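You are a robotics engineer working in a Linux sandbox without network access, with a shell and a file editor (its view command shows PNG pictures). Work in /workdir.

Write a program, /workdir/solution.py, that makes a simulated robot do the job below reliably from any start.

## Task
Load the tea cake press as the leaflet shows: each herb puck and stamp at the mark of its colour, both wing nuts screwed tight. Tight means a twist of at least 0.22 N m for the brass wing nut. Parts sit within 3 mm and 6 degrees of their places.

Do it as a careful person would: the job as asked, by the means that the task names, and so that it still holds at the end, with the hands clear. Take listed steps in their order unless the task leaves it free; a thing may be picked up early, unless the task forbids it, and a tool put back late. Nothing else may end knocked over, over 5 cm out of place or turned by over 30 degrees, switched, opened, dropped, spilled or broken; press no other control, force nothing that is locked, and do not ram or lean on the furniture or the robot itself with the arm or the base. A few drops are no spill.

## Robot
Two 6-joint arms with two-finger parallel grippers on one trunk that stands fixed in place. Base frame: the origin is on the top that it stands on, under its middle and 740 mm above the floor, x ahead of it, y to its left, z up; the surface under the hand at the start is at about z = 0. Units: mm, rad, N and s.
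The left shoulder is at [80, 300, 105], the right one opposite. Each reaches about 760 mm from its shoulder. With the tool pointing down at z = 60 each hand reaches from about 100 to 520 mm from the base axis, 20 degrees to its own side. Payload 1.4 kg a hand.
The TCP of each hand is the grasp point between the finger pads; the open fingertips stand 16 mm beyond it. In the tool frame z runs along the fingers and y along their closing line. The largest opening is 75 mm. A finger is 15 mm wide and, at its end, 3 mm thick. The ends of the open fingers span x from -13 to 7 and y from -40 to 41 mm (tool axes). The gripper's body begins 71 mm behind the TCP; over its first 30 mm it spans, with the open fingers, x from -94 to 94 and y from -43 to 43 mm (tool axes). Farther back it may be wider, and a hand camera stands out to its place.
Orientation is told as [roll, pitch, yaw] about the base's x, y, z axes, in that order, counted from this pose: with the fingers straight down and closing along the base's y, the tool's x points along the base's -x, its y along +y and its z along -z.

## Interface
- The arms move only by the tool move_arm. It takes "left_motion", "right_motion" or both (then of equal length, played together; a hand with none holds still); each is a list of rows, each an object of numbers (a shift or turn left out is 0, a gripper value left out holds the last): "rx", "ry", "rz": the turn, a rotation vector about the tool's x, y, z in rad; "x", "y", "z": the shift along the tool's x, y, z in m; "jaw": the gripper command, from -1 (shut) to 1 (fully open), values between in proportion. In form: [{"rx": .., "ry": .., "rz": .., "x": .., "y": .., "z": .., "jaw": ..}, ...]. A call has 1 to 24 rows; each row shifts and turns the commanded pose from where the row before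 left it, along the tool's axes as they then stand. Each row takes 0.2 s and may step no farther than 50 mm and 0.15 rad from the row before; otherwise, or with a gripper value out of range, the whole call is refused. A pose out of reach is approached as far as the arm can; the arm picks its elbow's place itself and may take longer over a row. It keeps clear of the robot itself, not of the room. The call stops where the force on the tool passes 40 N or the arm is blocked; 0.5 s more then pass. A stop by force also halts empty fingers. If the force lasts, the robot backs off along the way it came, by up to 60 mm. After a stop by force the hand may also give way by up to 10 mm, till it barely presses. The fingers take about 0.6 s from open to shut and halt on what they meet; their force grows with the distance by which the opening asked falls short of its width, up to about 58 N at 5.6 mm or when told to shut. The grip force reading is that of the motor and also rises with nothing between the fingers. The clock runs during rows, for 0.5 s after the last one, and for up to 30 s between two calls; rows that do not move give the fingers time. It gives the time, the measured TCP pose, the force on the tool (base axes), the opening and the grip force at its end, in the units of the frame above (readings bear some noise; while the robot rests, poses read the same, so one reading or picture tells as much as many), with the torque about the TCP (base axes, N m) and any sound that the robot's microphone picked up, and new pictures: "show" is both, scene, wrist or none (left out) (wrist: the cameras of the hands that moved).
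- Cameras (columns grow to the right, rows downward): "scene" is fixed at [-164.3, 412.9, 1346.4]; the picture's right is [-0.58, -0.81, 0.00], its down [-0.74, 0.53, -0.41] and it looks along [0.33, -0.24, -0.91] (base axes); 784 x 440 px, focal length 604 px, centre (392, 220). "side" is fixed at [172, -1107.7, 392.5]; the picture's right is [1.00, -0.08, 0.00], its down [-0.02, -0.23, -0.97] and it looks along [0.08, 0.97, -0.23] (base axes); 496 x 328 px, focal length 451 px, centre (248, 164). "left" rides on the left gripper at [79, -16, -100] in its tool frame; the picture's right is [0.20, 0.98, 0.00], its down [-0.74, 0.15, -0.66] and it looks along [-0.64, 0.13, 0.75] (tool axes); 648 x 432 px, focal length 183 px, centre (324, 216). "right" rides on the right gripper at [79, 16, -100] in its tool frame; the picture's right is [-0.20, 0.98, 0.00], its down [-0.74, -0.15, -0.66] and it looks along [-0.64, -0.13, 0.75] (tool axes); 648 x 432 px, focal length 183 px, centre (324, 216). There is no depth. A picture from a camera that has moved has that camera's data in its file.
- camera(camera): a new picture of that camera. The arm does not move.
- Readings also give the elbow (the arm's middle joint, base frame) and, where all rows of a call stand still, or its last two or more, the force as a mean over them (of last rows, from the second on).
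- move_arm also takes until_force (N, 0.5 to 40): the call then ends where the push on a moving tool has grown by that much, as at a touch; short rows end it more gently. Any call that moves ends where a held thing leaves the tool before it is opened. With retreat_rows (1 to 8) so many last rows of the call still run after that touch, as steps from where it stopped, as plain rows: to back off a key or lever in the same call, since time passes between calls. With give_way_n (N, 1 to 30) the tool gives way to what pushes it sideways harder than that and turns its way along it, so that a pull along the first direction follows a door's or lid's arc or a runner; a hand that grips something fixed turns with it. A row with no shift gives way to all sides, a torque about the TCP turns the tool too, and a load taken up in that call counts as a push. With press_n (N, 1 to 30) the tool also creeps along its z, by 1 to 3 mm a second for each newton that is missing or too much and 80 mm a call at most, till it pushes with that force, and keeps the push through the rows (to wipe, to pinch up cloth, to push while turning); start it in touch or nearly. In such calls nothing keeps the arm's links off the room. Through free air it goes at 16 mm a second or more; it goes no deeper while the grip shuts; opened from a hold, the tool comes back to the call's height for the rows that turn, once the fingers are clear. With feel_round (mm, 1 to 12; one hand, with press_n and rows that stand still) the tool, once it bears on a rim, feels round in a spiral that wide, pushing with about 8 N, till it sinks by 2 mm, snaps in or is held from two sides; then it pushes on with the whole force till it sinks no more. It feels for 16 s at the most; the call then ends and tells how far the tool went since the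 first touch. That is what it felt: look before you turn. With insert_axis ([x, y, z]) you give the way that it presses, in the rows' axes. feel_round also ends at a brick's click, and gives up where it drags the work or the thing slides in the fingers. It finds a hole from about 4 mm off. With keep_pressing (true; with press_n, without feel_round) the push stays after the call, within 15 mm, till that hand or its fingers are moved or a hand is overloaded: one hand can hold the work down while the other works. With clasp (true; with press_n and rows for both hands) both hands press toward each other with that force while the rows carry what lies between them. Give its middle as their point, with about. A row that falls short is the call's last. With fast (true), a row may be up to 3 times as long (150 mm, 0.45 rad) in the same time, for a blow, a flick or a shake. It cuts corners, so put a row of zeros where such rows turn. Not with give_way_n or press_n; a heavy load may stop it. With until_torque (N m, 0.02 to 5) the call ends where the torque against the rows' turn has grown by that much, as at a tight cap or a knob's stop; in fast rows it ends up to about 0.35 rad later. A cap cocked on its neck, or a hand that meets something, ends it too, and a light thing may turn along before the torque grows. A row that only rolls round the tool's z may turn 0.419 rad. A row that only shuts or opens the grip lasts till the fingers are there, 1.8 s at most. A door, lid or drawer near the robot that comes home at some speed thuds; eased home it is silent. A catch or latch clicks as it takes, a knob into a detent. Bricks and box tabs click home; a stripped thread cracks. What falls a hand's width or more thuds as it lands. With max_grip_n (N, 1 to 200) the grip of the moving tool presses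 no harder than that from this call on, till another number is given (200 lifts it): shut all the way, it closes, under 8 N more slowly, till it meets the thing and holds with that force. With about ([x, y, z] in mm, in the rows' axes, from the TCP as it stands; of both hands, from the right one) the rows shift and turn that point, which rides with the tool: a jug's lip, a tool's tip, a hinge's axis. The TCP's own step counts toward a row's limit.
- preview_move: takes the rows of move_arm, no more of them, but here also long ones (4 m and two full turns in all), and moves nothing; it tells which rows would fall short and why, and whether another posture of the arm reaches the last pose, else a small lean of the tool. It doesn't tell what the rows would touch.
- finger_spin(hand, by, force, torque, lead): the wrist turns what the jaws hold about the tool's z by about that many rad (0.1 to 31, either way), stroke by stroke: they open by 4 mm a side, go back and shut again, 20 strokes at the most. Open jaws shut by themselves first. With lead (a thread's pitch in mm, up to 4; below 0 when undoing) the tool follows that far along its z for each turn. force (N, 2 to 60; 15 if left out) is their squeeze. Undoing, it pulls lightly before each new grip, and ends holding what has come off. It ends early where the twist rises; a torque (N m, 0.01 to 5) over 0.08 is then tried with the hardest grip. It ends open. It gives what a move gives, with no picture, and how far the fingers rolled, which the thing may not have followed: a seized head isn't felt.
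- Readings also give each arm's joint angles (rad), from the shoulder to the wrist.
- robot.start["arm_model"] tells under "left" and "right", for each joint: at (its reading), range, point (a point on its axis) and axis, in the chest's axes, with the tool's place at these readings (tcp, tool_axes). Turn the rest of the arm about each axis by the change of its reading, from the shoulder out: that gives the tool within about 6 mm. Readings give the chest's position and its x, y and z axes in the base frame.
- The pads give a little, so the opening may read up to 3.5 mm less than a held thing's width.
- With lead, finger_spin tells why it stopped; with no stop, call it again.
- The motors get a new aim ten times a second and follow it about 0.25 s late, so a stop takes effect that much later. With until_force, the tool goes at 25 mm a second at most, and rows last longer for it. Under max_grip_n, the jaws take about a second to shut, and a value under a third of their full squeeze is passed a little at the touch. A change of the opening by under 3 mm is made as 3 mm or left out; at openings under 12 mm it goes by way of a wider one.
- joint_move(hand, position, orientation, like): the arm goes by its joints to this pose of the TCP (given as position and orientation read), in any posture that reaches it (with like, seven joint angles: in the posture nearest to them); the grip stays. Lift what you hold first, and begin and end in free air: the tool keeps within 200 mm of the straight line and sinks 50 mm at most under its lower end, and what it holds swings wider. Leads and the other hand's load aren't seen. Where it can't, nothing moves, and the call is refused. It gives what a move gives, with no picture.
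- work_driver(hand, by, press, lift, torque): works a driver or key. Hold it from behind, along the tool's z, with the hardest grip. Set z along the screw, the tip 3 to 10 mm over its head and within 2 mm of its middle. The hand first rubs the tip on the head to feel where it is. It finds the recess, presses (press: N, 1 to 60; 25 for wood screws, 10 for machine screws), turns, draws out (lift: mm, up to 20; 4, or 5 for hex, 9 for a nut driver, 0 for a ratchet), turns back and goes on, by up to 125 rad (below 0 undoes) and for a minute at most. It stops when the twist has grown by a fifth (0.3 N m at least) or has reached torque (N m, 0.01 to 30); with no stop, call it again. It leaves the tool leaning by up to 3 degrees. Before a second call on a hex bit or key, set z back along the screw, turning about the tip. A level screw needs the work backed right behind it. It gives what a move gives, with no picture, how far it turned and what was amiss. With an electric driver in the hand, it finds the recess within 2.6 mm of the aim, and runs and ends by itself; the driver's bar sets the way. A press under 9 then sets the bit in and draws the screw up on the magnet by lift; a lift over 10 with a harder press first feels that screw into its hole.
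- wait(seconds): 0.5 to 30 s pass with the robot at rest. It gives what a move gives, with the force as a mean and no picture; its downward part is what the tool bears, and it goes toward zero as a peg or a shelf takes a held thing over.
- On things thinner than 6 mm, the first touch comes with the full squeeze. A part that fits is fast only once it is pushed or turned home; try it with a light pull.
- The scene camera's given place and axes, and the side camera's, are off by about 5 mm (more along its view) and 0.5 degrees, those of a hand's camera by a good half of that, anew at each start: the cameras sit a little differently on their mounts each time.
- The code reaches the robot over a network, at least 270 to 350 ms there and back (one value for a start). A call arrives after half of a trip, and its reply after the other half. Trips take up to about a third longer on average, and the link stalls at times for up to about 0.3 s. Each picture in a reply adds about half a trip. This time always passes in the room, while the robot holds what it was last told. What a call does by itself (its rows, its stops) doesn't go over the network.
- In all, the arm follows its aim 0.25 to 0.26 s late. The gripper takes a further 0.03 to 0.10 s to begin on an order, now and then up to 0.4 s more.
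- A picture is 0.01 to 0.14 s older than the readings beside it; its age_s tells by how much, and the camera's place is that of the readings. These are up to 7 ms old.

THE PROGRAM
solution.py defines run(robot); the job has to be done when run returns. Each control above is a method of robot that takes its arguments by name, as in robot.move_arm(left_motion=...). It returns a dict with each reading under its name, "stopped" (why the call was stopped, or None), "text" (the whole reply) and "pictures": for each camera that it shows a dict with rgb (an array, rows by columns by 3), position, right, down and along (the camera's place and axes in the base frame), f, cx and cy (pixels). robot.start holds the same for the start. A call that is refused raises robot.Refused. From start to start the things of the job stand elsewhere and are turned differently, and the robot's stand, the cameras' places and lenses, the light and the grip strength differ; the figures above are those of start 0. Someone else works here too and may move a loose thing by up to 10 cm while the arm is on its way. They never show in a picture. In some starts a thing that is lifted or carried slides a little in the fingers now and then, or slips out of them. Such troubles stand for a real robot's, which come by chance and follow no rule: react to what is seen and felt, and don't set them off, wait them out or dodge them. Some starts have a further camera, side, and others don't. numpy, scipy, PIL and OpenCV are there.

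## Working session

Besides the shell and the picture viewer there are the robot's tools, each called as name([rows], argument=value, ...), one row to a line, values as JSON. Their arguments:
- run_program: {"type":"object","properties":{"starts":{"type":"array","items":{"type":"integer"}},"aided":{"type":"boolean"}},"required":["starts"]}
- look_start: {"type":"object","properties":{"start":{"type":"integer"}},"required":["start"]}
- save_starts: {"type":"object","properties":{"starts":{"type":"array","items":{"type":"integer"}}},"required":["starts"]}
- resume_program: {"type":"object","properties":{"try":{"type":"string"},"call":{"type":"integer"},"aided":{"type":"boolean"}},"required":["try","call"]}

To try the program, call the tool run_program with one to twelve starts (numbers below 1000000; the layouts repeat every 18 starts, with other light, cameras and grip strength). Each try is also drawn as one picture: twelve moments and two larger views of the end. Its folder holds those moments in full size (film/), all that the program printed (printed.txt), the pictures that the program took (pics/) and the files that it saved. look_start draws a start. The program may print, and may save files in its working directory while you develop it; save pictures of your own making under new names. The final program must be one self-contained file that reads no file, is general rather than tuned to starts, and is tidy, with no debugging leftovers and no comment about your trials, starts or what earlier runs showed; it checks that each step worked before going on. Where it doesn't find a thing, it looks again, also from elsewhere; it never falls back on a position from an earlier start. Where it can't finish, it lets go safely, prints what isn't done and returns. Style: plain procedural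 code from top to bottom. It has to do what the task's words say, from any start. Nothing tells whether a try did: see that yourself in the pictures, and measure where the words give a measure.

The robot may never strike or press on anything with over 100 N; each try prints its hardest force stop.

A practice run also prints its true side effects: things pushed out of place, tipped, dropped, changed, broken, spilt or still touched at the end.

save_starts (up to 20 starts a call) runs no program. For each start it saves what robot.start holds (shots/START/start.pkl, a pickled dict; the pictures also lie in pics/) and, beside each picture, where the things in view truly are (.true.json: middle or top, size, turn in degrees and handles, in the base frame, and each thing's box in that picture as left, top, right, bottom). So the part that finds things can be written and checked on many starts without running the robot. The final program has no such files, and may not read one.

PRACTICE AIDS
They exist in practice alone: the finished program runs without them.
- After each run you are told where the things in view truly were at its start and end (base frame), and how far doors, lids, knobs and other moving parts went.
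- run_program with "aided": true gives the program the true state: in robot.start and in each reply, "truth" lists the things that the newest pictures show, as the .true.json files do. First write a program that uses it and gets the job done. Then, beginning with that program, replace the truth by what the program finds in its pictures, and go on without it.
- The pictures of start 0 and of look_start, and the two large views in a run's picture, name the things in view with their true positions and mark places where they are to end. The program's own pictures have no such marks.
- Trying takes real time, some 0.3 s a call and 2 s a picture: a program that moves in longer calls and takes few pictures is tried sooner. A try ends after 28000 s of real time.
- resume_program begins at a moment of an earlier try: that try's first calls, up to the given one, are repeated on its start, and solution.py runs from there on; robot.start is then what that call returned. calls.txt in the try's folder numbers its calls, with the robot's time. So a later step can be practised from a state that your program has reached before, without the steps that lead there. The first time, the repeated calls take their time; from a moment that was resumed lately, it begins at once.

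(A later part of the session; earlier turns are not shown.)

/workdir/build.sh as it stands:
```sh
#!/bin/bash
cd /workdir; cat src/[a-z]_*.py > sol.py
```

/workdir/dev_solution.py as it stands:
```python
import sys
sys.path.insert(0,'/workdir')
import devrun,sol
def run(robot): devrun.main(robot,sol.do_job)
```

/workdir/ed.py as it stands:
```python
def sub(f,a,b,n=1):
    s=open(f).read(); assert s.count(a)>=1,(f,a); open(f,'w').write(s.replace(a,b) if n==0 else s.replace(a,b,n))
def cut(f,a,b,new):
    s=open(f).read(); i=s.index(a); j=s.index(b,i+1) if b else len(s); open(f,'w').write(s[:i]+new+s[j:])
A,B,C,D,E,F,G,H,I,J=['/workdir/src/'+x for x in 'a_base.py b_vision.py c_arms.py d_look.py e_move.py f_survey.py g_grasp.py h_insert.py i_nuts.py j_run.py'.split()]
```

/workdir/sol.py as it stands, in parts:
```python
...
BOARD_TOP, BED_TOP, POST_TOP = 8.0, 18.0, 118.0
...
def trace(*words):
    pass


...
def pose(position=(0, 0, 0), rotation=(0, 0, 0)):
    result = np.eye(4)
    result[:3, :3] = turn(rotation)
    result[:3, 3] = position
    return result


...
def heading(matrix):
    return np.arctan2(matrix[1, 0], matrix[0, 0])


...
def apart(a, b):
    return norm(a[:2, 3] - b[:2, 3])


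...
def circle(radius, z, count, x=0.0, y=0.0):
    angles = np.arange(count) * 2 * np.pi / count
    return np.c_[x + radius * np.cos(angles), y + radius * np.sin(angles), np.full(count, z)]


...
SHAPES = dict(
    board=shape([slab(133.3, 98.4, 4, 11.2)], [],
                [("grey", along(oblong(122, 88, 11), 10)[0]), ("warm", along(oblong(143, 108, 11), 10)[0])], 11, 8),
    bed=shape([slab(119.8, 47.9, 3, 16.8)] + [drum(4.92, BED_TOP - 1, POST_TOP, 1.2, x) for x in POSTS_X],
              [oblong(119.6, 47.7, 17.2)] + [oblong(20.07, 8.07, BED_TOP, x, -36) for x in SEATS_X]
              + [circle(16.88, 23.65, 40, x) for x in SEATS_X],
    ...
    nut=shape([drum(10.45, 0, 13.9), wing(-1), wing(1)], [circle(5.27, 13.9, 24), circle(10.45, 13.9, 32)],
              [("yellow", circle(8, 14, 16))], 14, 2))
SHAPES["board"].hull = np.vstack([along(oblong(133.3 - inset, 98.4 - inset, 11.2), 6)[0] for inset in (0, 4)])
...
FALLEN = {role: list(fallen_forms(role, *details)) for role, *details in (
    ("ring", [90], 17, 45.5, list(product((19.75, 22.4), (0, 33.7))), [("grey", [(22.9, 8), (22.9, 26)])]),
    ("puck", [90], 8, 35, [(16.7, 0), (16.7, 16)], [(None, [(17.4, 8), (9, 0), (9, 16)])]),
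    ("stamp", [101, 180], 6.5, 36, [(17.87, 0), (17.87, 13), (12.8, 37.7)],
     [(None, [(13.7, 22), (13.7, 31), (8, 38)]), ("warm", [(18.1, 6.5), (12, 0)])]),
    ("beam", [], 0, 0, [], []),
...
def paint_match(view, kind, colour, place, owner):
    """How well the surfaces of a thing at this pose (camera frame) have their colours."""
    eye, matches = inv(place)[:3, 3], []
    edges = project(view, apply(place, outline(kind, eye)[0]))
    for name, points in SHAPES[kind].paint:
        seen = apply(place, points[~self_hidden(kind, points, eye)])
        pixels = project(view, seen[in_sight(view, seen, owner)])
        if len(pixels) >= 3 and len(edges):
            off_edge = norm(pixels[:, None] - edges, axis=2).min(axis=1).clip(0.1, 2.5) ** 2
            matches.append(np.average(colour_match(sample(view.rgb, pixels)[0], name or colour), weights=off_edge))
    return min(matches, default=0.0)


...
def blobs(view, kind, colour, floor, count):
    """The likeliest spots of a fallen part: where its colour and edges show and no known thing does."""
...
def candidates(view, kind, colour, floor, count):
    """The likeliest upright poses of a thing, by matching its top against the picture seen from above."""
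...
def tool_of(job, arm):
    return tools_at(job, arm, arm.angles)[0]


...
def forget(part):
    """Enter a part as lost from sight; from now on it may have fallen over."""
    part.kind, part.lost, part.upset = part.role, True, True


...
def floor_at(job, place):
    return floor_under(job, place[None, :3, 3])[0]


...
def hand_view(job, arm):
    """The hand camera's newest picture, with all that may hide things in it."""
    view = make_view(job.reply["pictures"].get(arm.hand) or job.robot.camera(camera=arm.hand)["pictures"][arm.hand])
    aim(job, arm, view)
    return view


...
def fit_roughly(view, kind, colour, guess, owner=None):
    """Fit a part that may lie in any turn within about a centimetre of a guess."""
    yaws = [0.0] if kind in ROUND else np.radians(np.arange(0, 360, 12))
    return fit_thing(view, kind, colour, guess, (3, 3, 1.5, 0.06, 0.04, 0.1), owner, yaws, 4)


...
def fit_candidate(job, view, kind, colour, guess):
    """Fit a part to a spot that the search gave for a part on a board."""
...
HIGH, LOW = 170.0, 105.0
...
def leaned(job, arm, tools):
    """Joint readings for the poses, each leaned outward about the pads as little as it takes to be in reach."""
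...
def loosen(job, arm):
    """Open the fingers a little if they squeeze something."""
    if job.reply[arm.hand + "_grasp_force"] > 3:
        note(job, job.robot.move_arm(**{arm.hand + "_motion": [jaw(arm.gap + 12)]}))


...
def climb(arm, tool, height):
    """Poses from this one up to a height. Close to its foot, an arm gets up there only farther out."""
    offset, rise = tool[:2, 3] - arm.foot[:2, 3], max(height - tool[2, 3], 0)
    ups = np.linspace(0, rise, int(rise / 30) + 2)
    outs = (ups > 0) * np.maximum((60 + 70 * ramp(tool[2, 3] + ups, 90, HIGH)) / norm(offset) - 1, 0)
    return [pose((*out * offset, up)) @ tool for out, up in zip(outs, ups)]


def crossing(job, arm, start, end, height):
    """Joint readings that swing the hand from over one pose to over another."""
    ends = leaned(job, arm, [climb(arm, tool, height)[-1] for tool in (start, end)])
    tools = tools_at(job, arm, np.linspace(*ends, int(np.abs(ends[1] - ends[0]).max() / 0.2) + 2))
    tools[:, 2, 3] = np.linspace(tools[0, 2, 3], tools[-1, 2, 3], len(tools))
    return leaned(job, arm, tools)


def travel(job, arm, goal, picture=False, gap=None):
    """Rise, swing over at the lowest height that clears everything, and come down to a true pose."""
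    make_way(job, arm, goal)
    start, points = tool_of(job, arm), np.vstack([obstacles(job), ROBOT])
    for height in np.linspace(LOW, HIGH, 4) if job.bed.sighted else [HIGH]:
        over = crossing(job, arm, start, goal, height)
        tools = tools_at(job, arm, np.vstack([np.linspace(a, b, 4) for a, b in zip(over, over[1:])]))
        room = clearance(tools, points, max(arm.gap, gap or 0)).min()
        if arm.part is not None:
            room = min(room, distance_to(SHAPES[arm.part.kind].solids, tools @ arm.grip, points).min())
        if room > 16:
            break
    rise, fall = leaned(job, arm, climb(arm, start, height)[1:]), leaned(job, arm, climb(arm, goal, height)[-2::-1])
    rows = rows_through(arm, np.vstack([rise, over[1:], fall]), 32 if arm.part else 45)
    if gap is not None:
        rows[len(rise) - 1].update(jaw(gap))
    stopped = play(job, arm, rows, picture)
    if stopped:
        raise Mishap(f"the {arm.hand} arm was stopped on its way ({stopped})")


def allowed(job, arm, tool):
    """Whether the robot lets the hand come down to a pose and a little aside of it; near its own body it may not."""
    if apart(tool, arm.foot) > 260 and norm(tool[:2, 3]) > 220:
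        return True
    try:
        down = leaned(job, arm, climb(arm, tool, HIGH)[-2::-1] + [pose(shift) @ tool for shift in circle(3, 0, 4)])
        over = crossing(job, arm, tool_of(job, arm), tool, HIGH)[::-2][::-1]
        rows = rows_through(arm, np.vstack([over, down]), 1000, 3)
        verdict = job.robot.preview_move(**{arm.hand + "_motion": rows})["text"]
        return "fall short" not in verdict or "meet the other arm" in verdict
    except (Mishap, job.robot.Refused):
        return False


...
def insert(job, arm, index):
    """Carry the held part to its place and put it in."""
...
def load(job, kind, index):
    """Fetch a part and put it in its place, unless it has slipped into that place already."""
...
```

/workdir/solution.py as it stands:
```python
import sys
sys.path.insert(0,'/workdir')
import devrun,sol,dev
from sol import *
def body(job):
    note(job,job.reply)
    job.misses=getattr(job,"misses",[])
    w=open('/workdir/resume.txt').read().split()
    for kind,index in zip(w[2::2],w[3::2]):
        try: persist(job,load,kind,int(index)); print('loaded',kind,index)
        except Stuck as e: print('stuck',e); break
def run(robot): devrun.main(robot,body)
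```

View /workdir/v/a.png

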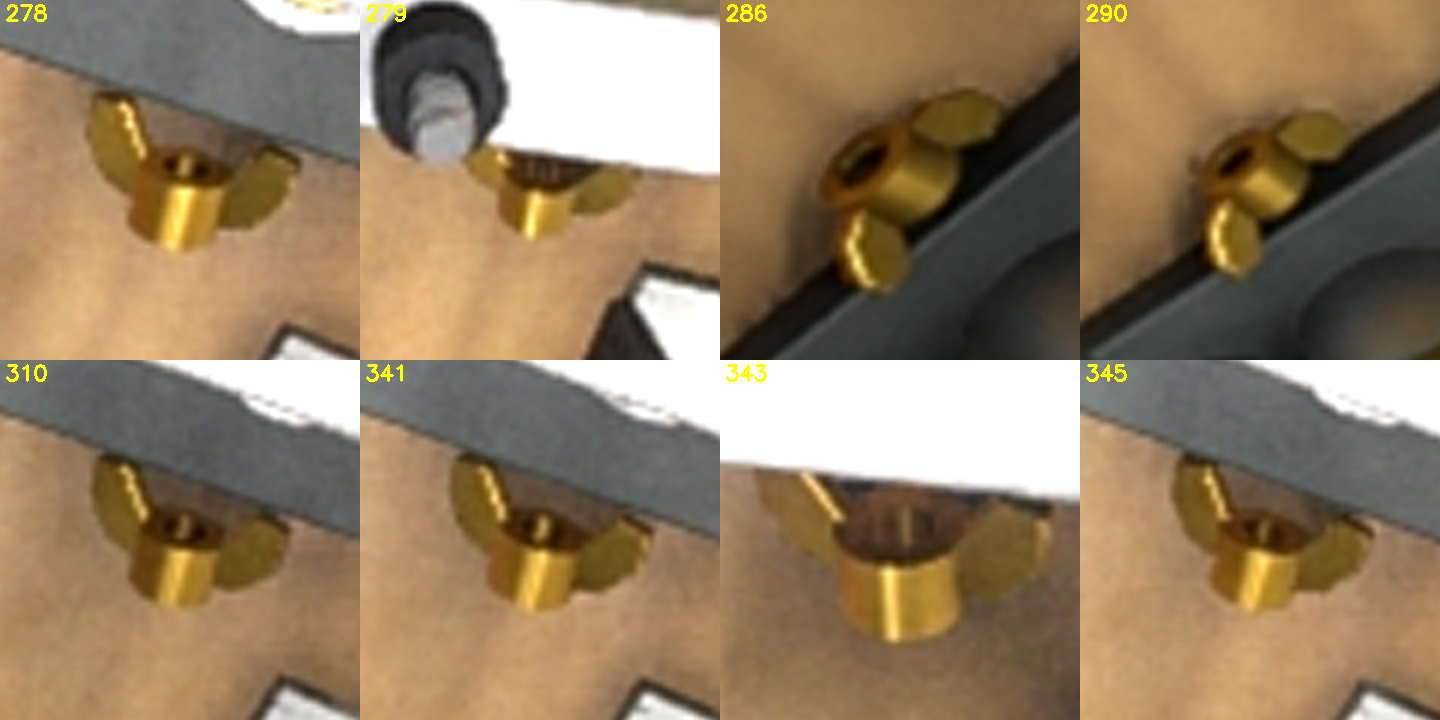

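```bash
cd /workdir && cat > t_np.py <<'E'
"""paint variants for the upright nut, on logged views of nuts"""
import sys,pickle,cv2,sol,glob
from sol import *
from dev import *
from multiprocessing import Pool
V=dict(top=circle(8,14,16),both=np.vstack([circle(8,14,16),circle(10.6,7,24)]),side=circle(10.6,7,24))
def one(run):
    cv2.setNumThreads(1); out=[]
    by={r['call'][0]:r for r in pickle.load(open(f'{run}/log.pkl','rb'))}; tr=open(run+'/trace.txt').read().split('\n')
    first=sorted({int(l.split()[0]) for l in tr if l.split()[1:3]==['candidate','nut'] and l.endswith('True True')})[:1]
    near=sorted({int(l.split()[0]) for l in tr if l.split()[1:3]==['part','nut']})[-4:]
    held=sorted({int(l.split()[0]) for l in tr if l.split()[1:3]==['held','nut']})[:6:3]
    post=sorted({int(l.split()[0]) for l in tr if l.split()[1:2]==['nut']})[::8]
    for tag,ns in (('first',first),('near',near),('held',held),('post',post)):
      for n in ns:
        if n+1 not in by or not by[n]['pictures']: continue
        r=dict(by[n]); r['pictures']={k:dict(q,rgb=cv2.imdecode(q['rgb'],1)) for k,q in r['pictures'].items()}
        job=pickle.loads(by[n+1]['job']); job.reply=r
        arm=[a for a in job.arms if a.hand in r['pictures']][0]; v=hand_view(job,arm)
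        for p in job.parts:
            if p.kind=='nut' and not p.lost and apart(p.place,tool_of(job,arm))<(200 if tag=='first' else 30):
                row=[]
                for k in V:
                    SHAPES['nut'].paint=[('yellow',V[k])]; row.append(paint_match(v,'nut',None,inv(v.camera)@p.place,p))
                out.append((tag,row))
    return out
with Pool(2) as p: R=sum(p.map(one,sorted(glob.glob('runs/04[4-6]_*')),1),[])
for tag in ('first','near','held','post'):
    A=np.array([r for t,r in R if t==tag]); print(tag,len(A))
    for i,k in enumerate(V): print('  ',k,np.percentile(A[:,i],[0,5,25,50]).round(2))
E
python t_np.py
```

```text
first 23
   top [0.76 0.91 1.   1.  ]
   both [0.57 0.69 0.86 0.88]
   side [0.03 0.07 0.22 0.42]
near 42
   top [0.96 0.98 1.   1.  ]
   both [0.78 0.79 0.82 0.86]
   side [0.02 0.07 0.2  0.33]
held 26
   top [0.77 0.88 0.98 1.  ]
   both [0.71 0.74 0.79 0.86]
   side [0.04 0.11 0.31 0.52]
post 57
   top [0.93 0.97 1.   1.  ]
   both [0.76 0.78 0.85 0.91]
   side [0.25 0.29 0.53 0.71]
```

```bash
cd /workdir && python - <<'E'
from ed import *
sub(A,'''              [("yellow", circle(8, 14, 16))], 14, 2))''','''              [("yellow", circle(8, 14, 16)), ("yellow", circle(10.6, 7, 24))], 14, 2))''')
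sub(B,'''    """How well the surfaces of a thing at this pose (camera frame) have their colours."""''','''    """How well the surfaces of a thing at this pose (camera frame) have their colours.
    A nut mirrors what is round it, so one brassy surface will do."""''')
sub(B,'    return min(matches, default=0.0)','    return (max if kind == "nut" else min)(matches, default=0.0)')
E
./build.sh; cat > t_q.py <<'E'
"""t_q.py run x y calls : best fit of each nut form near a true spot"""
import sys,pickle,cv2,sol,time
from sol import *
from dev import *
run=sys.argv[1]; T=np.array(list(map(float,sys.argv[2:4])))
by={r['call'][0]:r for r in pickle.load(open(f'runs/{run}/log.pkl','rb'))}
for n in map(int,sys.argv[4:]):
    r=dict(by[n]); r['pictures']={k:dict(q,rgb=cv2.imdecode(q['rgb'],1)) for k,q in r['pictures'].items()}
    job=pickle.loads(by[n+1]['job']); job.reply=r
    for p in job.parts:
        if p.role=='nut' and p.upset and not p.seated: forget(p)
    arm=[a for a in job.arms if a.hand in r['pictures']][0]; v=hand_view(job,arm); out=[]
    c=[g for g in candidates(v,'nut',None,BOARD_TOP,8) if norm(g[:2,3]-T)<25]
    out.append('cand '+(f"{fit_candidate(job,v,'nut',None,c[0]).quality:.2f}" if c else '-'))
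    for kind in ['nut']+FALLEN['nut']:
        B=blobs(v,kind,None,BOARD_TOP,8); i=[i for i,g in enumerate(B) if norm(g[:2,3]-T)<25]
        if not i: out.append('-'); continue
        guess=B[i[0]]; ray = guess[:3, 3] + (0, 0, SHAPES[kind].top) - v.camera[:3, 3]; guess = pose(ray * (floor_at(job, guess) - BOARD_TOP) / ray[2]) @ guess
        f=fit_roughly(v,kind,None,guess); out.append(f"{kind[-11:-7]} #{i[0]} q{f.quality:.2f} m{f.match:.2f} p{f.paint:.2f} ({f.place[0,3]:.0f},{f.place[1,3]:.0f},{np.degrees(heading(f.place)):.0f})")
    print(n,' | '.join(out))
E
python t_q.py 052_start11 113 43 278 279 286 290 310 341 343 345
```

```text
278 cand 0.20 |  #0 q0.28 m0.29 p0.72 (126,47,38) |  90  #0 q0.43 m0.43 p0.82 (113,52,96) | 140  #0 q0.33 m0.38 p0.69 (114,48,86) | 180  #0 q0.24 m0.30 p0.64 (122,51,-12)
279 cand 0.21 |  #1 q0.32 m0.33 p0.74 (112,50,70) |  90  #1 q0.41 m0.41 p0.95 (115,50,82) | 140  #1 q0.27 m0.32 p0.66 (114,48,75) | 180  #1 q0.33 m0.33 p0.84 (112,43,81)
286 cand 0.38 |  #0 q0.37 m0.37 p0.97 (113,43,32) |  90  #0 q0.32 m0.32 p0.75 (111,52,103) | 140  #0 q0.27 m0.27 p0.98 (114,42,-88) | 180  #0 q0.24 m0.24 p0.84 (114,34,167)
290 cand 0.34 |  #0 q0.35 m0.35 p1.00 (113,43,29) |  90  #0 q0.34 m0.34 p0.85 (111,52,104) | 140  #0 q0.23 m0.23 p0.96 (121,43,-64) | 180  #0 q0.12 m0.19 p0.58 (126,42,75)
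310 cand 0.29 |  #0 q0.17 m0.17 p0.92 (113,37,155) |  90  #0 q0.42 m0.42 p0.88 (113,51,95) | 140  #0 q0.43 m0.43 p0.75 (113,47,83) | 180  #0 q0.24 m0.32 p0.63 (123,50,156)
341 cand 0.20 |  #0 q0.16 m0.23 p0.60 (125,46,-145) |  90  #0 q0.45 m0.45 p0.85 (113,51,94) | 140  #0 q0.47 m0.47 p0.75 (113,47,84) | 180  #0 q0.22 m0.27 p0.66 (123,51,160)
343 cand 0.17 |  #1 q0.11 m0.32 p0.43 (112,50,-64) |  90  #1 q0.11 m0.12 p0.71 (123,50,82) | 140  #1 q0.11 m0.11 p0.80 (127,40,-38) | 180  #1 q0.17 m0.19 p0.69 (113,43,94)
345 cand 0.29 |  #0 q0.22 m0.25 p0.69 (125,46,-136) |  90  #0 q0.53 m0.53 p0.87 (114,51,95) | 140  #0 q0.41 m0.46 p0.70 (114,47,83) | 180  #0 q0.20 m0.27 p0.61 (121,49,-12)
```

```bash
cd /workdir && python - <<'E'
from ed import *
sub(A,'''              [("yellow", circle(8, 14, 16)), ("yellow", circle(10.6, 7, 24))], 14, 2))''','''              [("yellow", circle(8, 14, 16))], 14, 2))''')
sub(B,'''    """How well the surfaces of a thing at this pose (camera frame) have their colours.
    A nut mirrors what is round it, so one brassy surface will do."""''','''    """How well the surfaces of a thing at this pose (camera frame) have their colours."""''')
sub(B,'    return (max if kind == "nut" else min)(matches, default=0.0)','    return min(matches, default=0.0)')
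E
./build.sh; diff <(cat v/src_v3/[a-z]_*.py) sol.py | grep -c '^[<>]'; cp x_slip.py solution.py
```

```text
119
```

run_program(starts=[10,13,14,16,17,18])

```text
start 10: the program ran to its end; ended at 550 s after 232 calls; force stops 0; side effects: none; picture: runs/053_start10/film.png
truly, at the start (base frame, mm): press bed middle [280.0, 177.0, 59.0], turned -7.0 degrees; mould ring middle [224.0, 559.0, 25.0], turned 43.0 degrees; hawthorn puck middle [310.0, 426.0, 16.0], turned -7.0 degrees; red stamp middle [373.0, -119.0, 27.0], turned 10.0 degrees; mould ring middle [231.0, 466.0, 25.0], turned -86.0 degrees; chrysanthemum puck middle [297.0, 553.0, 16.0], turned -86.0 degrees; yellow stamp middle [304.0, -217.0, 27.0], turned -84.0 degrees; mould ring middle [237.0, 383.0, 25.0], turned -86.0 degrees; mint puck middle [306.0, 501.0, 16.0], turned -67.0 degrees; green stamp middle [364.0, -43.0, 27.0], turned -104.0 degrees; press beam middle [364.0, 474.0, 15.0], turned -86.0 degrees; black collar middle [295.0, -57.0, 15.0], turned 85.0 degrees; black collar middle [275.0, -147.0, 15.0], turned 91.0 degrees; brass wing nut middle [305.0, -14.0, 20.0], turned 148.0 degrees; brass wing nut middle [236.0, -187.0, 20.0], turned 166.0 degrees; mould board middle [291.0, 470.0, 6.0], turned -86.0 degrees
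truly, at the end (base frame, mm): press bed middle [280.0, 177.0, 59.0], turned -7.0 degrees; mould ring middle [335.0, 171.0, 35.0], turned -4.0 degrees; hawthorn puck middle [226.0, 183.0, 32.0], turned -74.0 degrees; red stamp middle [227.0, 182.0, 59.0], turned 45.0 degrees; mould ring middle [280.0, 177.0, 35.0], turned -156.0 degrees; chrysanthemum puck middle [281.0, 177.0, 32.0], turned -173.0 degrees; yellow stamp middle [280.0, 177.0, 59.0], turned -96.0 degrees; mould ring middle [227.0, 182.0, 35.0], turned -152.0 degrees; mint puck middle [335.0, 171.0, 32.0], turned -108.0 degrees; green stamp middle [335.0, 171.0, 59.0], turned -169.0 degrees; press beam middle [280.0, 177.0, 85.0], turned 173.0 degrees; black collar middle [180.0, 189.0, 99.0], turned 142.0 degrees; black collar middle [382.0, 164.0, 99.0], turned 140.0 degrees; brass wing nut middle [179.0, 189.0, 127.0], turned 103.0 degrees; brass wing nut middle [382.0, 165.0, 126.0], turned -76.0 degrees; press leaflet middle [594.0, 83.0, 133.0], turned -82.0 degrees
Mishap at 56 s: the ring is not where or how it was.
DROP collar [  33. -324.  103.] Mishap at 336 s: the collar slipped out of the fingers.
DROP nut [  24. -345.  153.] Mishap at 453 s: the nut slipped out of the fingers.
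all in
calls 232 pics 128 real 763 s cpu 58 clock 549.7

start 13: the program ran to its end; ended at 1131 s after 357 calls; force stops 0; side effects: press nut was dropped, not set down; press beam was dropped, not set down; picture: runs/053_start13/film.png
truly, at the start (base frame, mm): press bed middle [224.0, 89.0, 59.0], turned 144.0 degrees; mould ring middle [252.0, 449.0, 25.0], turned -158.0 degrees; hawthorn puck middle [332.0, 319.0, 16.0], turned -78.0 degrees; red stamp middle [270.0, -210.0, 27.0], turned -33.0 degrees; mould ring middle [246.0, 386.0, 25.0], turned -78.0 degrees; chrysanthemum puck middle [307.0, 506.0, 16.0], turned 90.0 degrees; yellow stamp middle [369.0, -246.0, 27.0], turned 134.0 degrees; mould ring middle [263.0, 304.0, 25.0], turned -78.0 degrees; mint puck middle [315.0, 400.0, 16.0], turned -78.0 degrees; green stamp middle [282.0, -136.0, 27.0], turned 26.0 degrees; press beam middle [376.0, 413.0, 15.0], turned -78.0 degrees; black collar middle [221.0, -142.0, 15.0], turned -76.0 degrees; black collar middle [215.0, -231.0, 15.0], turned 34.0 degrees; brass wing nut middle [222.0, -82.0, 20.0], turned 1.0 degrees; brass wing nut middle [228.0, -279.0, 20.0], turned -165.0 degrees; mould board middle [305.0, 398.0, 6.0], turned -78.0 degrees
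truly, at the end (base frame, mm): press bed middle [224.0, 89.0, 59.0], turned 144.0 degrees; mould ring middle [224.0, 89.0, 35.0], turned -13.0 degrees; hawthorn puck middle [267.0, 59.0, 32.0], turned -134.0 degrees; red stamp middle [269.0, 58.0, 59.0], turned 113.0 degrees; mould ring middle [181.0, 121.0, 35.0], turned 108.0 degrees; chrysanthemum puck middle [225.0, 90.0, 32.0], turned -30.0 degrees; yellow stamp middle [224.0, 89.0, 59.0], turned -164.0 degrees; mould ring middle [268.0, 58.0, 35.0], turned 124.0 degrees; mint puck middle [181.0, 121.0, 32.0], turned -157.0 degrees; green stamp middle [181.0, 121.0, 59.0], turned -68.0 degrees; press beam middle [225.0, 89.0, 85.0], turned 144.0 degrees; black collar middle [141.0, 149.0, 99.0], turned 36.0 degrees; black collar middle [307.0, 29.0, 99.0], turned 75.0 degrees; brass wing nut middle [307.0, 30.0, 127.0], turned -105.0 degrees; brass wing nut middle [141.0, 148.0, 126.0], turned -104.0 degrees; mould board middle [305.0, 398.0, 6.0], turned -78.0 degrees
DROP ring [ -17. -122.  116.] Mishap at 42 s: the ring slipped out of the fingers.
Mishap at 163 s: the puck is not where or how it was.
Mishap at 169 s: the puck is not where or how it was.
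Mishap at 270 s: the stamp slipped out of the fingers.
DROP beam [  -5. -206.  150.] Mishap at 356 s: the beam slipped out of the fingers.
DROP collar [ 52.  22. 152.] Mishap at 443 s: the collar slipped out of the fingers.
DROP nut [-13. 112. 125.] Mishap at 519 s: the nut slipped out of the fingers.
Mishap at 947 s: the hand did not get down round the nut.
DROP nut [ 49.  32. 154.] Mishap at 1062 s: the nut slipped out of the fingers.
all in
calls 357 pics 167 real 1639 s cpu 347 clock 1130.4

start 14: the program ran to its end; ended at 669 s after 292 calls; force stops 0; side effects: none; picture: runs/053_start14/film.png
truly, at the start (base frame, mm): press bed middle [235.0, 133.0, 59.0], turned 95.0 degrees; mould ring middle [189.0, 543.0, 25.0], turned 19.0 degrees; hawthorn puck middle [300.0, 374.0, 16.0], turned -76.0 degrees; red stamp middle [279.0, -196.0, 27.0], turned -140.0 degrees; mould ring middle [212.0, 438.0, 25.0], turned -76.0 degrees; chrysanthemum puck middle [261.0, 536.0, 16.0], turned -76.0 degrees; yellow stamp middle [295.0, -261.0, 27.0], turned 155.0 degrees; mould ring middle [231.0, 358.0, 25.0], turned -76.0 degrees; mint puck middle [265.0, 475.0, 16.0], turned -6.0 degrees; green stamp middle [305.0, -56.0, 27.0], turned -45.0 degrees; press beam middle [341.0, 470.0, 15.0], turned -76.0 degrees; black collar middle [172.0, -159.0, 15.0], turned 149.0 degrees; black collar middle [173.0, -203.0, 15.0], turned 120.0 degrees; brass wing nut middle [231.0, -34.0, 20.0], turned -56.0 degrees; brass wing nut middle [228.0, -225.0, 20.0], turned 95.0 degrees; mould board middle [270.0, 452.0, 6.0], turned -76.0 degrees
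truly, at the end (base frame, mm): press bed middle [235.0, 133.0, 59.0], turned 95.0 degrees; mould ring middle [231.0, 186.0, 35.0], turned -141.0 degrees; hawthorn puck middle [239.0, 79.0, 32.0], turned -171.0 degrees; red stamp middle [239.0, 79.0, 59.0], turned -103.0 degrees; mould ring middle [239.0, 79.0, 35.0], turned -70.0 degrees; chrysanthemum puck middle [234.0, 132.0, 32.0], turned -172.0 degrees; yellow stamp middle [234.0, 134.0, 59.0], turned -147.0 degrees; mould ring middle [234.0, 133.0, 35.0], turned -42.0 degrees; mint puck middle [231.0, 187.0, 32.0], turned -79.0 degrees; green stamp middle [231.0, 187.0, 59.0], turned 94.0 degrees; press beam middle [235.0, 133.0, 85.0], turned 95.0 degrees; black collar middle [226.0, 235.0, 99.0], turned -86.0 degrees; black collar middle [243.0, 31.0, 99.0], turned -165.0 degrees; brass wing nut middle [226.0, 235.0, 126.0], turned -34.0 degrees; brass wing nut middle [243.0, 31.0, 127.0], turned -154.0 degrees; mould board middle [270.0, 452.0, 6.0], turned -76.0 degrees
Mishap at 61 s: the ring slipped out of the fingers.
DROP puck [127. -93. 102.] Mishap at 134 s: the puck slipped out of the fingers.
Mishap at 229 s: the stamp slipped out of the fingers.
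DROP stamp [-11. -11. 135.] Mishap at 327 s: the stamp slipped out of the fingers.
all in
calls 292 pics 136 real 930 s cpu 64 clock 668.5

start 16: the program ran to its end; ended at 877 s after 366 calls; force stops 0; side effects: none; picture: runs/053_start16/film.png
truly, at the start (base frame, mm): press bed middle [215.0, 135.0, 59.0], turned 142.0 degrees; mould ring middle [178.0, 521.0, 25.0], turned -24.0 degrees; hawthorn puck middle [262.0, 337.0, 16.0], turned -86.0 degrees; red stamp middle [246.0, -219.0, 27.0], turned 93.0 degrees; mould ring middle [186.0, 415.0, 25.0], turned -86.0 degrees; chrysanthemum puck middle [251.0, 503.0, 16.0], turned -86.0 degrees; yellow stamp middle [315.0, -271.0, 27.0], turned -179.0 degrees; mould ring middle [192.0, 332.0, 25.0], turned -86.0 degrees; mint puck middle [263.0, 447.0, 16.0], turned -28.0 degrees; green stamp middle [291.0, -88.0, 27.0], turned -90.0 degrees; press beam middle [319.0, 424.0, 15.0], turned -86.0 degrees; black collar middle [214.0, -129.0, 15.0], turned 171.0 degrees; black collar middle [160.0, -224.0, 15.0], turned -33.0 degrees; brass wing nut middle [174.0, -74.0, 20.0], turned 55.0 degrees; brass wing nut middle [207.0, -287.0, 20.0], turned -20.0 degrees; press leaflet middle [525.0, -104.0, 133.0], turned -76.0 degrees
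truly, at the end (base frame, mm): press bed middle [215.0, 135.0, 59.0], turned 142.0 degrees; mould ring middle [172.0, 168.0, 35.0], turned -149.0 degrees; hawthorn puck middle [257.0, 102.0, 32.0], turned -138.0 degrees; red stamp middle [257.0, 102.0, 59.0], turned 160.0 degrees; mould ring middle [257.0, 102.0, 35.0], turned 74.0 degrees; chrysanthemum puck middle [214.0, 135.0, 32.0], turned 168.0 degrees; yellow stamp middle [214.0, 134.0, 59.0], turned -95.0 degrees; mould ring middle [214.0, 134.0, 35.0], turned 85.0 degrees; mint puck middle [172.0, 168.0, 32.0], turned -110.0 degrees; green stamp middle [173.0, 168.0, 59.0], turned -106.0 degrees; press beam middle [214.0, 136.0, 85.0], turned 142.0 degrees; black collar middle [295.0, 72.0, 99.0], turned -167.0 degrees; black collar middle [135.0, 197.0, 99.0], turned 50.0 degrees; brass wing nut middle [134.0, 198.0, 126.0], turned 82.0 degrees; brass wing nut middle [295.0, 72.0, 127.0], turned 73.0 degrees; mould board middle [246.0, 419.0, 6.0], turned -86.0 degrees
DROP ring [ 174. -265.   71.] Mishap at 74 s: the ring slipped out of the fingers.
Mishap at 223 s: the ring is not where or how it was.
Mishap at 259 s: the ring is not where or how it was.
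Mishap at 388 s: the stamp slipped out of the fingers.
DROP stamp [-86.   8. 137.] Mishap at 438 s: the stamp slipped out of the fingers.
DROP stamp [-113.   94.  115.] Mishap at 544 s: the stamp slipped out of the fingers.
DROP collar [-180.  252.  152.] Mishap at 652 s: the collar slipped out of the fingers.
DROP collar [-18. 102. 150.] Mishap at 740 s: the collar slipped out of the fingers.
all in
calls 366 pics 168 real 1212 s cpu 122 clock 876.2

start 17: the program ran to its end; ended at 814 s after 331 calls; force stops 0; side effects: none; picture: runs/053_start17/film.png
truly, at the start (base frame, mm): press bed middle [228.0, 106.0, 59.0], turned -32.0 degrees; mould ring middle [279.0, 479.0, 25.0], turned -101.0 degrees; hawthorn puck middle [333.0, 327.0, 16.0], turned 177.0 degrees; red stamp middle [344.0, -265.0, 27.0], turned -107.0 degrees; mould ring middle [263.0, 398.0, 25.0], turned -101.0 degrees; chrysanthemum puck middle [339.0, 480.0, 16.0], turned -77.0 degrees; yellow stamp middle [291.0, -342.0, 27.0], turned 142.0 degrees; mould ring middle [259.0, 327.0, 25.0], turned -66.0 degrees; mint puck middle [333.0, 384.0, 16.0], turned -101.0 degrees; green stamp middle [358.0, -212.0, 27.0], turned -35.0 degrees; press beam middle [394.0, 372.0, 15.0], turned -101.0 degrees; black collar middle [281.0, -201.0, 15.0], turned 28.0 degrees; black collar middle [408.0, -308.0, 7.0], turned -31.0 degrees; brass wing nut middle [265.0, -142.0, 20.0], turned 159.0 degrees; brass wing nut middle [192.0, -333.0, 20.0], turned 46.0 degrees; stamp board middle [296.0, -250.0, 6.0], turned -107.0 degrees
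truly, at the end (base frame, mm): press bed middle [228.0, 106.0, 59.0], turned -32.0 degrees; mould ring middle [228.0, 107.0, 35.0], turned 151.0 degrees; hawthorn puck middle [183.0, 136.0, 32.0], turned 164.0 degrees; red stamp middle [183.0, 135.0, 59.0], turned 161.0 degrees; mould ring middle [275.0, 78.0, 35.0], turned -152.0 degrees; chrysanthemum puck middle [228.0, 106.0, 32.0], turned -167.0 degrees; yellow stamp middle [228.0, 107.0, 59.0], turned -32.0 degrees; mould ring middle [183.0, 135.0, 35.0], turned -166.0 degrees; mint puck middle [275.0, 78.0, 32.0], turned -154.0 degrees; green stamp middle [275.0, 79.0, 59.0], turned -3.0 degrees; press beam middle [228.0, 107.0, 85.0], turned 148.0 degrees; black collar middle [142.0, 159.0, 99.0], turned 128.0 degrees; black collar middle [315.0, 53.0, 99.0], turned 34.0 degrees; brass wing nut middle [315.0, 53.0, 126.0], turned -102.0 degrees; brass wing nut middle [142.0, 160.0, 127.0], turned 79.0 degrees; stamp board middle [296.0, -250.0, 6.0], turned -107.0 degrees
DROP ring [-120.  263.   73.] Mishap at 56 s: the ring slipped out of the fingers.
DROP ring [ 31. 119.  73.] Mishap at 102 s: the ring slipped out of the fingers.
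DROP stamp [158. -49. 136.] Mishap at 293 s: the stamp slipped out of the fingers.
DROP nut [ 160. -192.   77.] Mishap at 476 s: the nut slipped out of the fingers.
DROP nut [120. -43. 150.] Mishap at 590 s: the nut slipped out of the fingers.
all in
calls 331 pics 148 real 1153 s cpu 135 clock 813.6

start 18: the program ran to its end; ended at 618 s after 274 calls; force stops 0; side effects: none; picture: runs/053_start18/film.png
truly, at the start (base frame, mm): press bed middle [353.0, 119.0, 59.0], turned -90.0 degrees; mould ring middle [229.0, 506.0, 25.0], turned -81.0 degrees; hawthorn puck middle [342.0, 371.0, 16.0], turned -169.0 degrees; red stamp middle [293.0, -208.0, 27.0], turned -10.0 degrees; mould ring middle [243.0, 424.0, 25.0], turned -81.0 degrees; chrysanthemum puck middle [308.0, 547.0, 16.0], turned 18.0 degrees; yellow stamp middle [378.0, -227.0, 27.0], turned 128.0 degrees; mould ring middle [256.0, 342.0, 25.0], turned -81.0 degrees; mint puck middle [299.0, 442.0, 16.0], turned 111.0 degrees; green stamp middle [361.0, -90.0, 27.0], turned -62.0 degrees; press beam middle [374.0, 446.0, 15.0], turned -81.0 degrees; black collar middle [381.0, -161.0, 15.0], turned 104.0 degrees; black collar middle [278.0, -69.0, 15.0], turned -57.0 degrees; brass wing nut middle [219.0, -58.0, 20.0], turned -159.0 degrees; brass wing nut middle [243.0, -262.0, 20.0], turned 103.0 degrees; stamp board middle [300.0, -171.0, 6.0], turned -86.0 degrees
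truly, at the end (base frame, mm): press bed middle [353.0, 119.0, 59.0], turned -90.0 degrees; mould ring middle [352.0, 65.0, 35.0], turned 177.0 degrees; hawthorn puck middle [354.0, 175.0, 32.0], turned 145.0 degrees; red stamp middle [353.0, 174.0, 59.0], turned 64.0 degrees; mould ring middle [353.0, 174.0, 35.0], turned -152.0 degrees; chrysanthemum puck middle [353.0, 120.0, 32.0], turned -114.0 degrees; yellow stamp middle [352.0, 119.0, 59.0], turned 178.0 degrees; mould ring middle [353.0, 119.0, 35.0], turned -144.0 degrees; mint puck middle [351.0, 65.0, 32.0], turned 132.0 degrees; green stamp middle [351.0, 65.0, 59.0], turned -81.0 degrees; press beam middle [352.0, 119.0, 85.0], turned -90.0 degrees; black collar middle [351.0, 18.0, 99.0], turned 168.0 degrees; black collar middle [353.0, 221.0, 99.0], turned 6.0 degrees; brass wing nut middle [353.0, 221.0, 127.0], turned 141.0 degrees; brass wing nut middle [352.0, 17.0, 126.0], turned -90.0 degrees; press leaflet middle [576.0, -46.0, 133.0], turned -92.0 degrees
DROP ring [-146.   20.  141.] Mishap at 60 s: the ring slipped out of the fingers.
DROP ring [-145.   55.   94.] Mishap at 108 s: the ring slipped out of the fingers.
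DROP stamp [ 104. -160.   44.] Mishap at 268 s: the stamp slipped out of the fingers.
DROP nut [-40. -29. 151.] Mishap at 498 s: the nut slipped out of the fingers.
all in
calls 274 pics 135 real 873 s cpu 72 clock 618.2
```

```bash
cd /workdir && cp dev_solution.py solution.py; for r in runs/03[0-9]_* runs/04[0-7]_*; do grep -B3 "MISHAP.*slipped" $r/trace.txt | grep " > " | tail -1 | sed "s|^|${r#runs/} |; s/move_arm//" | cut -c1-150; done | awk '{for(i=1;i<=NF;i++) if($i ~ /\]$/){z=$i; break}; gsub(/\]/,"",z); if (z+0>120) print}' | head -20; awk '$1>=255' runs/053_start13/trace.txt | grep -v "landmark" | awk '(/candidate/ && $(NF-7)>0.33) || /MISHAP|stand|form|plans|DROP|relay|gripped/' | cut -c1-140 | head -70
```

```text
034_start204 260 >  left 21  [176.5 -51.0 175.0] F [1.7 -2.5 1.5] Mz -0.01 gap 0.00 39.90 stopped in row 8 (left hand): the held thing left the tool; 
034_start205 101 >  left 24  [366.5 -178.3 140.1] F [1.6 -2.7 0.7] Mz 0.03 gap 0.00 0.00 stopped in row 6 (left hand): the held thing left the tool; t
034_start211 130 >  left 24  [279.3 -151.0 154.6] F [-0.2 -0.5 -0.5] Mz -0.04 gap 0.60 0.00 stopped in row 3 (left hand): the held thing left the tool
036_start213 51 >  left 23  [231.0 369.8 149.9] F [-1.7 0.7 -1.8] Mz -0.06 gap 1.10 0.00 stopped in row 19 (left hand): the held thing left the tool; 
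036_start219 351 >  left 24  [236.8 50.2 170.0] F [0.4 -0.3 0.3] Mz -0.01 gap 0.00 44.80 stopped in row 23 (left hand): the held thing left the tool; 
039_start302 133 >  left 24  [342.7 448.1 128.1] F [-0.4 0.2 -1.9] Mz 0.00 gap 0.00 37.20 stopped in row 4 (left hand): the held thing left the tool; 
039_start306 41 >  left 24  [254.7 339.2 145.8] F [-1.3 0.2 -1.1] Mz 0.00 gap 22.20 0.00 stopped in row 4 (left hand): the held thing left the tool; t
039_start310 203 >  left 24  [282.6 -62.1 157.2] F [-0.4 -0.8 -2.1] Mz -0.01 gap 0.00 36.00 stopped in row 5 (left hand): the held thing left the tool
039_start311 143 >  left 21  [290.3 -79.1 150.0] F [0.9 -2.0 0.0] Mz -0.04 gap 0.00 39.30 stopped in row 6 (left hand): the held thing left the tool; 
040_start315 179 >  left 19  [220.3 -16.1 180.6] F [0.0 -0.9 0.3] Mz -0.03 gap 0.00 39.50 stopped in row 10 (left hand): the held thing left the tool;
040_start317 101 >  left 20  [282.8 -110.4 151.4] F [2.2 -2.9 1.1] Mz -0.04 gap 0.00 44.20 stopped in row 5 (left hand): the held thing left the tool;
040_start319 151 >  right 19  [289.5 -122.8 170.9] F [0.3 0.8 -0.9] Mz 0.01 gap 0.00 42.10 stopped in row 12 (right hand): the held thing left the too
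041_start153 157 >  left 18  [260.6 46.6 154.2] F [-1.6 2.0 -1.6] Mz 0.06 gap 0.00 30.50 stopped in row 9 (left hand): the held thing left the tool; t
041_start312 161 >  left 19  [256.1 -72.3 133.6] F [0.0 0.0 -0.1] Mz 0.03 gap 0.00 0.00 stopped in row 5 (left hand): the held thing left the tool; th
046_start343 273 >  left 17  [273.1 -88.6 129.2] F [-0.4 0.1 -0.4] Mz 0.01 gap 0.00 43.40 stopped in row 4 (left hand): the held thing left the tool; 
260 candidate nut tilted by 140 degrees None 0.35 0.97 1.00 [176.1 -47.2 -0.1] True True
263 candidate nut tilted by 140 degrees None 0.34 0.94 1.00 [175.4 -47.8 0.2] True True
265 candidate nut tilted by 140 degrees None 0.34 0.97 1.00 [175.4 -46.9 -1.1] True True
268 candidate nut None 0.36 0.87 1.00 [180.7 -53.7 0.1] True True
275 candidate nut tilted by 140 degrees None 0.40 0.86 0.73 [177.3 -47.1 0.5] True True
283 candidate nut tilted by 140 degrees None 0.50 0.93 1.00 [175.1 -46.4 -1.1] True True
283 candidate nut tilted by 90 degrees None 0.46 0.98 1.00 [173.8 -47.1 -0.6] False False
284 stand up nut tilted by 140 degrees -9.30 (0.62, 0.0)
287 form {'nut': np.float64(0.21), 'nut tilted by 90 degrees': np.float64(0.24), 'nut tilted by 180 degrees': np.float64(0.19)}
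288 form {'nut': np.float64(0.24), 'nut tilted by 90 degrees': np.float64(0.28), 'nut tilted by 180 degrees': np.float64(0.22)}
289 MISHAP the hand did not get down round the nut
291 stand up nut tilted by 140 degrees -7.49 (-0.36, 3.141592653589793)
294 form {'nut': np.float64(0.15), 'nut tilted by 90 degrees': np.float64(0.24), 'nut tilted by 180 degrees': np.float64(0.31)}
295 form {'nut': np.float64(0.18), 'nut tilted by 90 degrees': np.float64(0.3), 'nut tilted by 180 degrees': np.float64(0.27)}
297 gripped nut tilted by 140 degrees 47.10 [-0.4 0.3 0.5 | 0.2 -0.2 -0.2]
303 candidate nut tilted by 90 degrees None 0.59 0.89 1.00 [265.7 -133.7 8.5] True True
303 stand up nut tilted by 90 degrees -9.54 (0.62, 0.0)
304 form {'nut': np.float64(0.2), 'nut tilted by 140 degrees': np.float64(0.32), 'nut tilted by 180 degrees': np.float64(0.16)}
305 form {'nut': np.float64(0.2), 'nut tilted by 140 degrees': np.float64(0.27), 'nut tilted by 180 degrees': np.float64(0.16)}
307 gripped nut tilted by 90 degrees 47.10 [-0.2 0.0 0.4 | 0.0 0.2 0.1]
314 candidate nut None 0.64 0.93 1.00 [251.8 -144.2 7.3] True True
314 candidate nut tilted by 180 degrees None 0.49 0.80 1.00 [249.7 -144.1 5.0] False False
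314 plans 1.74
317 form {'nut tilted by 90 degrees': np.float64(0.24), 'nut tilted by 140 degrees': np.float64(0.22), 'nut tilted by 180 degrees': np.float
318 form {'nut tilted by 90 degrees': np.float64(0.18), 'nut tilted by 140 degrees': np.float64(0.19), 'nut tilted by 180 degrees': np.float
321 gripped nut 18.60 [0.5 -0.2 0.9 | -0.2 -0.1 -0.1]
325 DROP nut [49.2 32.3 154.2]
325 MISHAP the nut slipped out of the fingers
326 candidate nut None 0.67 1.00 0.79 [163.4 89.5 17.8] True True
326 candidate nut None 0.66 1.00 0.82 [163.3 89.9 18.4] False False
326 candidate nut tilted by 180 degrees None 0.59 1.00 0.70 [161.8 93.4 16.1] False False
326 candidate nut tilted by 180 degrees None 0.58 0.99 0.70 [161.0 92.2 15.5] False False
327 plans 28.73
329 relay [290.0 324.0 8.0] 4.98
330 form {'nut tilted by 90 degrees': np.float64(0.23), 'nut tilted by 140 degrees': np.float64(0.41), 'nut tilted by 180 degrees': np.float
333 gripped nut 3.90 [0.4 0.2 -0.5 | 0.1 0.2 -0.2]
341 form {'nut tilted by 90 degrees': np.float64(0.19), 'nut tilted by 140 degrees': np.float64(0.26), 'nut tilted by 180 degrees': np.float
342 form {'nut tilted by 90 degrees': np.float64(0.19), 'nut tilted by 140 degrees': np.float64(0.32), 'nut tilted by 180 degrees': np.float
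344 gripped nut 18.60 [0.2 -0.0 0.4 | -0.1 0.1 -0.1]grep: runs/032_start120/trace.txt: No such file or directory
grep: runs/032_start121/trace.txt: No such file or directory
```

```bash
cd /workdir && python - <<'E'
from ed import *
sub(E,'''def crossing(job, arm, start, end, height):
    """Joint readings that swing the hand from over one pose to over another."""
    ends = leaned(job, arm, [climb(arm, tool, height)[-1] for tool in (start, end)])''','''def crossing(job, arm, start, end, heights=(HIGH, HIGH)):
    """Joint readings that swing the hand from a height over one pose to a height over another."""
    ends = leaned(job, arm, [climb(arm, tool, height)[-1] for tool, height in zip((start, end), heights)])''')
sub(E,'''    """Rise, swing over at the lowest height that clears everything, and come down to a true pose."""''','''    """Rise, swing over at the lowest heights that clear everything, and come down to a true pose."""''')
sub(E,'''    for height in np.linspace(LOW, HIGH, 4) if job.bed.sighted else [HIGH]:
        over = crossing(job, arm, start, goal, height)
''','''    levels = np.linspace(LOW, HIGH, 4) if job.bed.sighted else [HIGH]
    for first, last in product(levels, levels) if arm.part else zip(levels, levels):
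        over = crossing(job, arm, start, goal, (first, last))
''')
sub(E,'climb(arm, start, height)[1:]), leaned(job, arm, climb(arm, goal, height)[-2::-1])','climb(arm, start, first)[1:]), leaned(job, arm, climb(arm, goal, last)[-2::-1])')
sub(E,'crossing(job, arm, tool_of(job, arm), tool, HIGH)[::-2]','crossing(job, arm, tool_of(job, arm), tool)[::-2]')
sub(E,'''    rise, fall = leaned''','''    trace("way", first, last, room)
    rise, fall = leaned''')
E
./build.sh; grep -n "crossing(" sol.py; cat > t_way.py <<'E'
import sys,pickle,cv2,sol,glob,time,collections
from sol import *
from dev import *
class Done(Exception): pass
R=collections.defaultdict(list)
for run in sorted(glob.glob('runs/046_start34[0-5]')):
    L=pickle.load(open(f'{run}/log.pkl','rb')); by={r['call'][0]:r for r in L}; tr=open(run+'/trace.txt').read().split('\n')
    for n in sorted({int(l.split()[0]) for l in tr if l.split()[1:2]==['gripped']}):
        if n+2 not in by: continue
        job=pickle.loads(by[n+2]['job']); arm=next((a for a in job.arms if a.part),None)
        if not arm or arm.part.kind!=arm.part.role: continue
        kind=arm.part.kind; index=sum(k==kind for k,_ in job.seated); log=[]
        sol.trace=lambda *w: log.append(w); sol.make_way=lambda *a:None; sol.allowed=lambda *a:True
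        def stop(*a,**k): raise Done
        sol.play=stop; t=time.process_time()
        try: insert(job,arm,index)
        except Done: pass
        R[kind].append((*np.round(log[-1][1:]).astype(int).tolist(),round(time.process_time()-t,1)))
for k in R: print(k,R[k])
E
python t_way.py
```

```text
1169:def crossing(job, arm, start, end, heights=(HIGH, HIGH)):
1183:        over = crossing(job, arm, start, goal, (first, last))
1206:        over = crossing(job, arm, tool_of(job, arm), tool)[::-2][::-1]Traceback (most recent call last):
  File "/workdir/t_way.py", line 16, in <module>
    try: insert(job,arm,index)
         ~~~~~~^^^^^^^^^^^^^^^
  File "/workdir/sol.py", line 1664, in insert
    travel(job, arm, aside_of(arm, over) if kind == "beam" else over, picture=True)
    ~~~~~~^^^^^^^^^^^^^^^^^^^^^^^^^^^^^^^^^^^^^^^^^^^^^^^^^^^^^^^^^^^^^^^^^^^^^^^^^
  File "/workdir/sol.py", line 1183, in travel
    over = crossing(job, arm, start, goal, (first, last))
  File "/workdir/sol.py", line 1171, in crossing
    ends = leaned(job, arm, [climb(arm, tool, height)[-1] for tool, height in zip((start, end), heights)])
  File "/workdir/sol.py", line 1086, in leaned
    raise Mishap(f"the {arm.hand} arm cannot reach there")
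sol.Mishap: the right arm cannot reach there
```

```bash
cd /workdir && sed -i 's/        except Done: pass/        except Done: pass\n        except Mishap: continue/' t_way.py && python t_way.py
```

```text
ring [(105, 148, 18, 0.1), (105, 105, 21, 0.1), (105, 105, 21, 0.0), (105, 105, 21, 0.0), (105, 105, 22, 0.0), (105, 105, 21, 0.0), (170, 170, 19, 0.3), (170, 170, 19, 0.2), (170, 170, 17, 0.5), (105, 148, 18, 0.1), (105, 105, 20, 0.0), (105, 105, 21, 0.0), (105, 148, 17, 0.1), (105, 105, 21, 0.0), (105, 105, 20, 0.0), (105, 105, 21, 0.0), (105, 105, 21, 0.0), (105, 105, 21, 0.0)]
puck [(105, 127, 25, 0.1), (105, 105, 29, 0.0), (105, 105, 26, 0.0), (105, 105, 26, 0.0), (105, 105, 30, 0.0), (105, 127, 22, 0.1), (148, 170, 20, 0.2), (105, 148, 16, 0.1), (148, 170, 20, 0.3), (105, 127, 18, 0.0), (105, 105, 18, 0.0), (105, 127, 16, 0.1), (105, 127, 27, 0.1), (105, 105, 30, 0.0), (105, 105, 27, 0.0), (105, 105, 25, 0.0), (105, 105, 30, 0.0), (105, 127, 21, 0.0)]
stamp [(170, 170, 17, 0.4), (170, 170, 18, 0.4), (105, 148, 22, 0.2), (105, 127, 20, 0.1), (170, 170, 18, 0.5), (170, 170, 17, 0.5), (170, 170, 18, 1.1), (105, 127, 25, 0.1), (170, 170, 15, 0.4), (105, 105, 18, 0.0), (105, 105, 18, 0.0), (105, 127, 18, 0.1), (170, 170, 15, 0.5), (170, 170, 17, 0.5), (170, 170, 12, 0.6), (105, 127, 19, 0.1), (105, 105, 18, 0.0), (105, 127, 16, 0.1)]
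beam [(127, 170, 20, 0.1), (105, 170, 19, 0.1), (127, 170, 19, 0.3), (105, 170, 18, 0.1), (127, 170, 18, 0.2), (127, 170, 21, 0.1)]
collar [(105, 170, 22, 0.1), (105, 170, 29, 0.3), (105, 170, 26, 0.1), (105, 170, 28, 0.2), (105, 170, 23, 0.1), (105, 170, 30, 0.1), (148, 170, 19, 0.2), (105, 170, 25, 0.1), (105, 170, 29, 0.1), (105, 170, 28, 0.1), (105, 170, 30, 0.1), (105, 170, 25, 0.1), (127, 170, 22, 0.3), (105, 170, 23, 0.1), (105, 170, 26, 0.2), (105, 170, 28, 0.1)]
nut [(170, 170, 15, 0.5), (105, 170, 17, 0.1), (127, 170, 21, 0.2), (170, 170, 10, 0.6), (170, 170, 15, 0.6), (105, 170, 17, 0.1), (105, 170, 20, 0.1), (170, 170, 15, 0.5), (105, 170, 18, 0.1), (105, 170, 19, 0.1), (105, 170, 20, 0.1), (105, 170, 19, 0.1), (105, 170, 20, 0.2), (127, 170, 17, 0.2), (105, 170, 19, 0.1), (105, 170, 21, 0.1), (105, 170, 16, 0.1), (105, 170, 18, 0.2)]
```

```bash
cd /workdir && cp dev_solution.py solution.py
```

```text
(no output)
```

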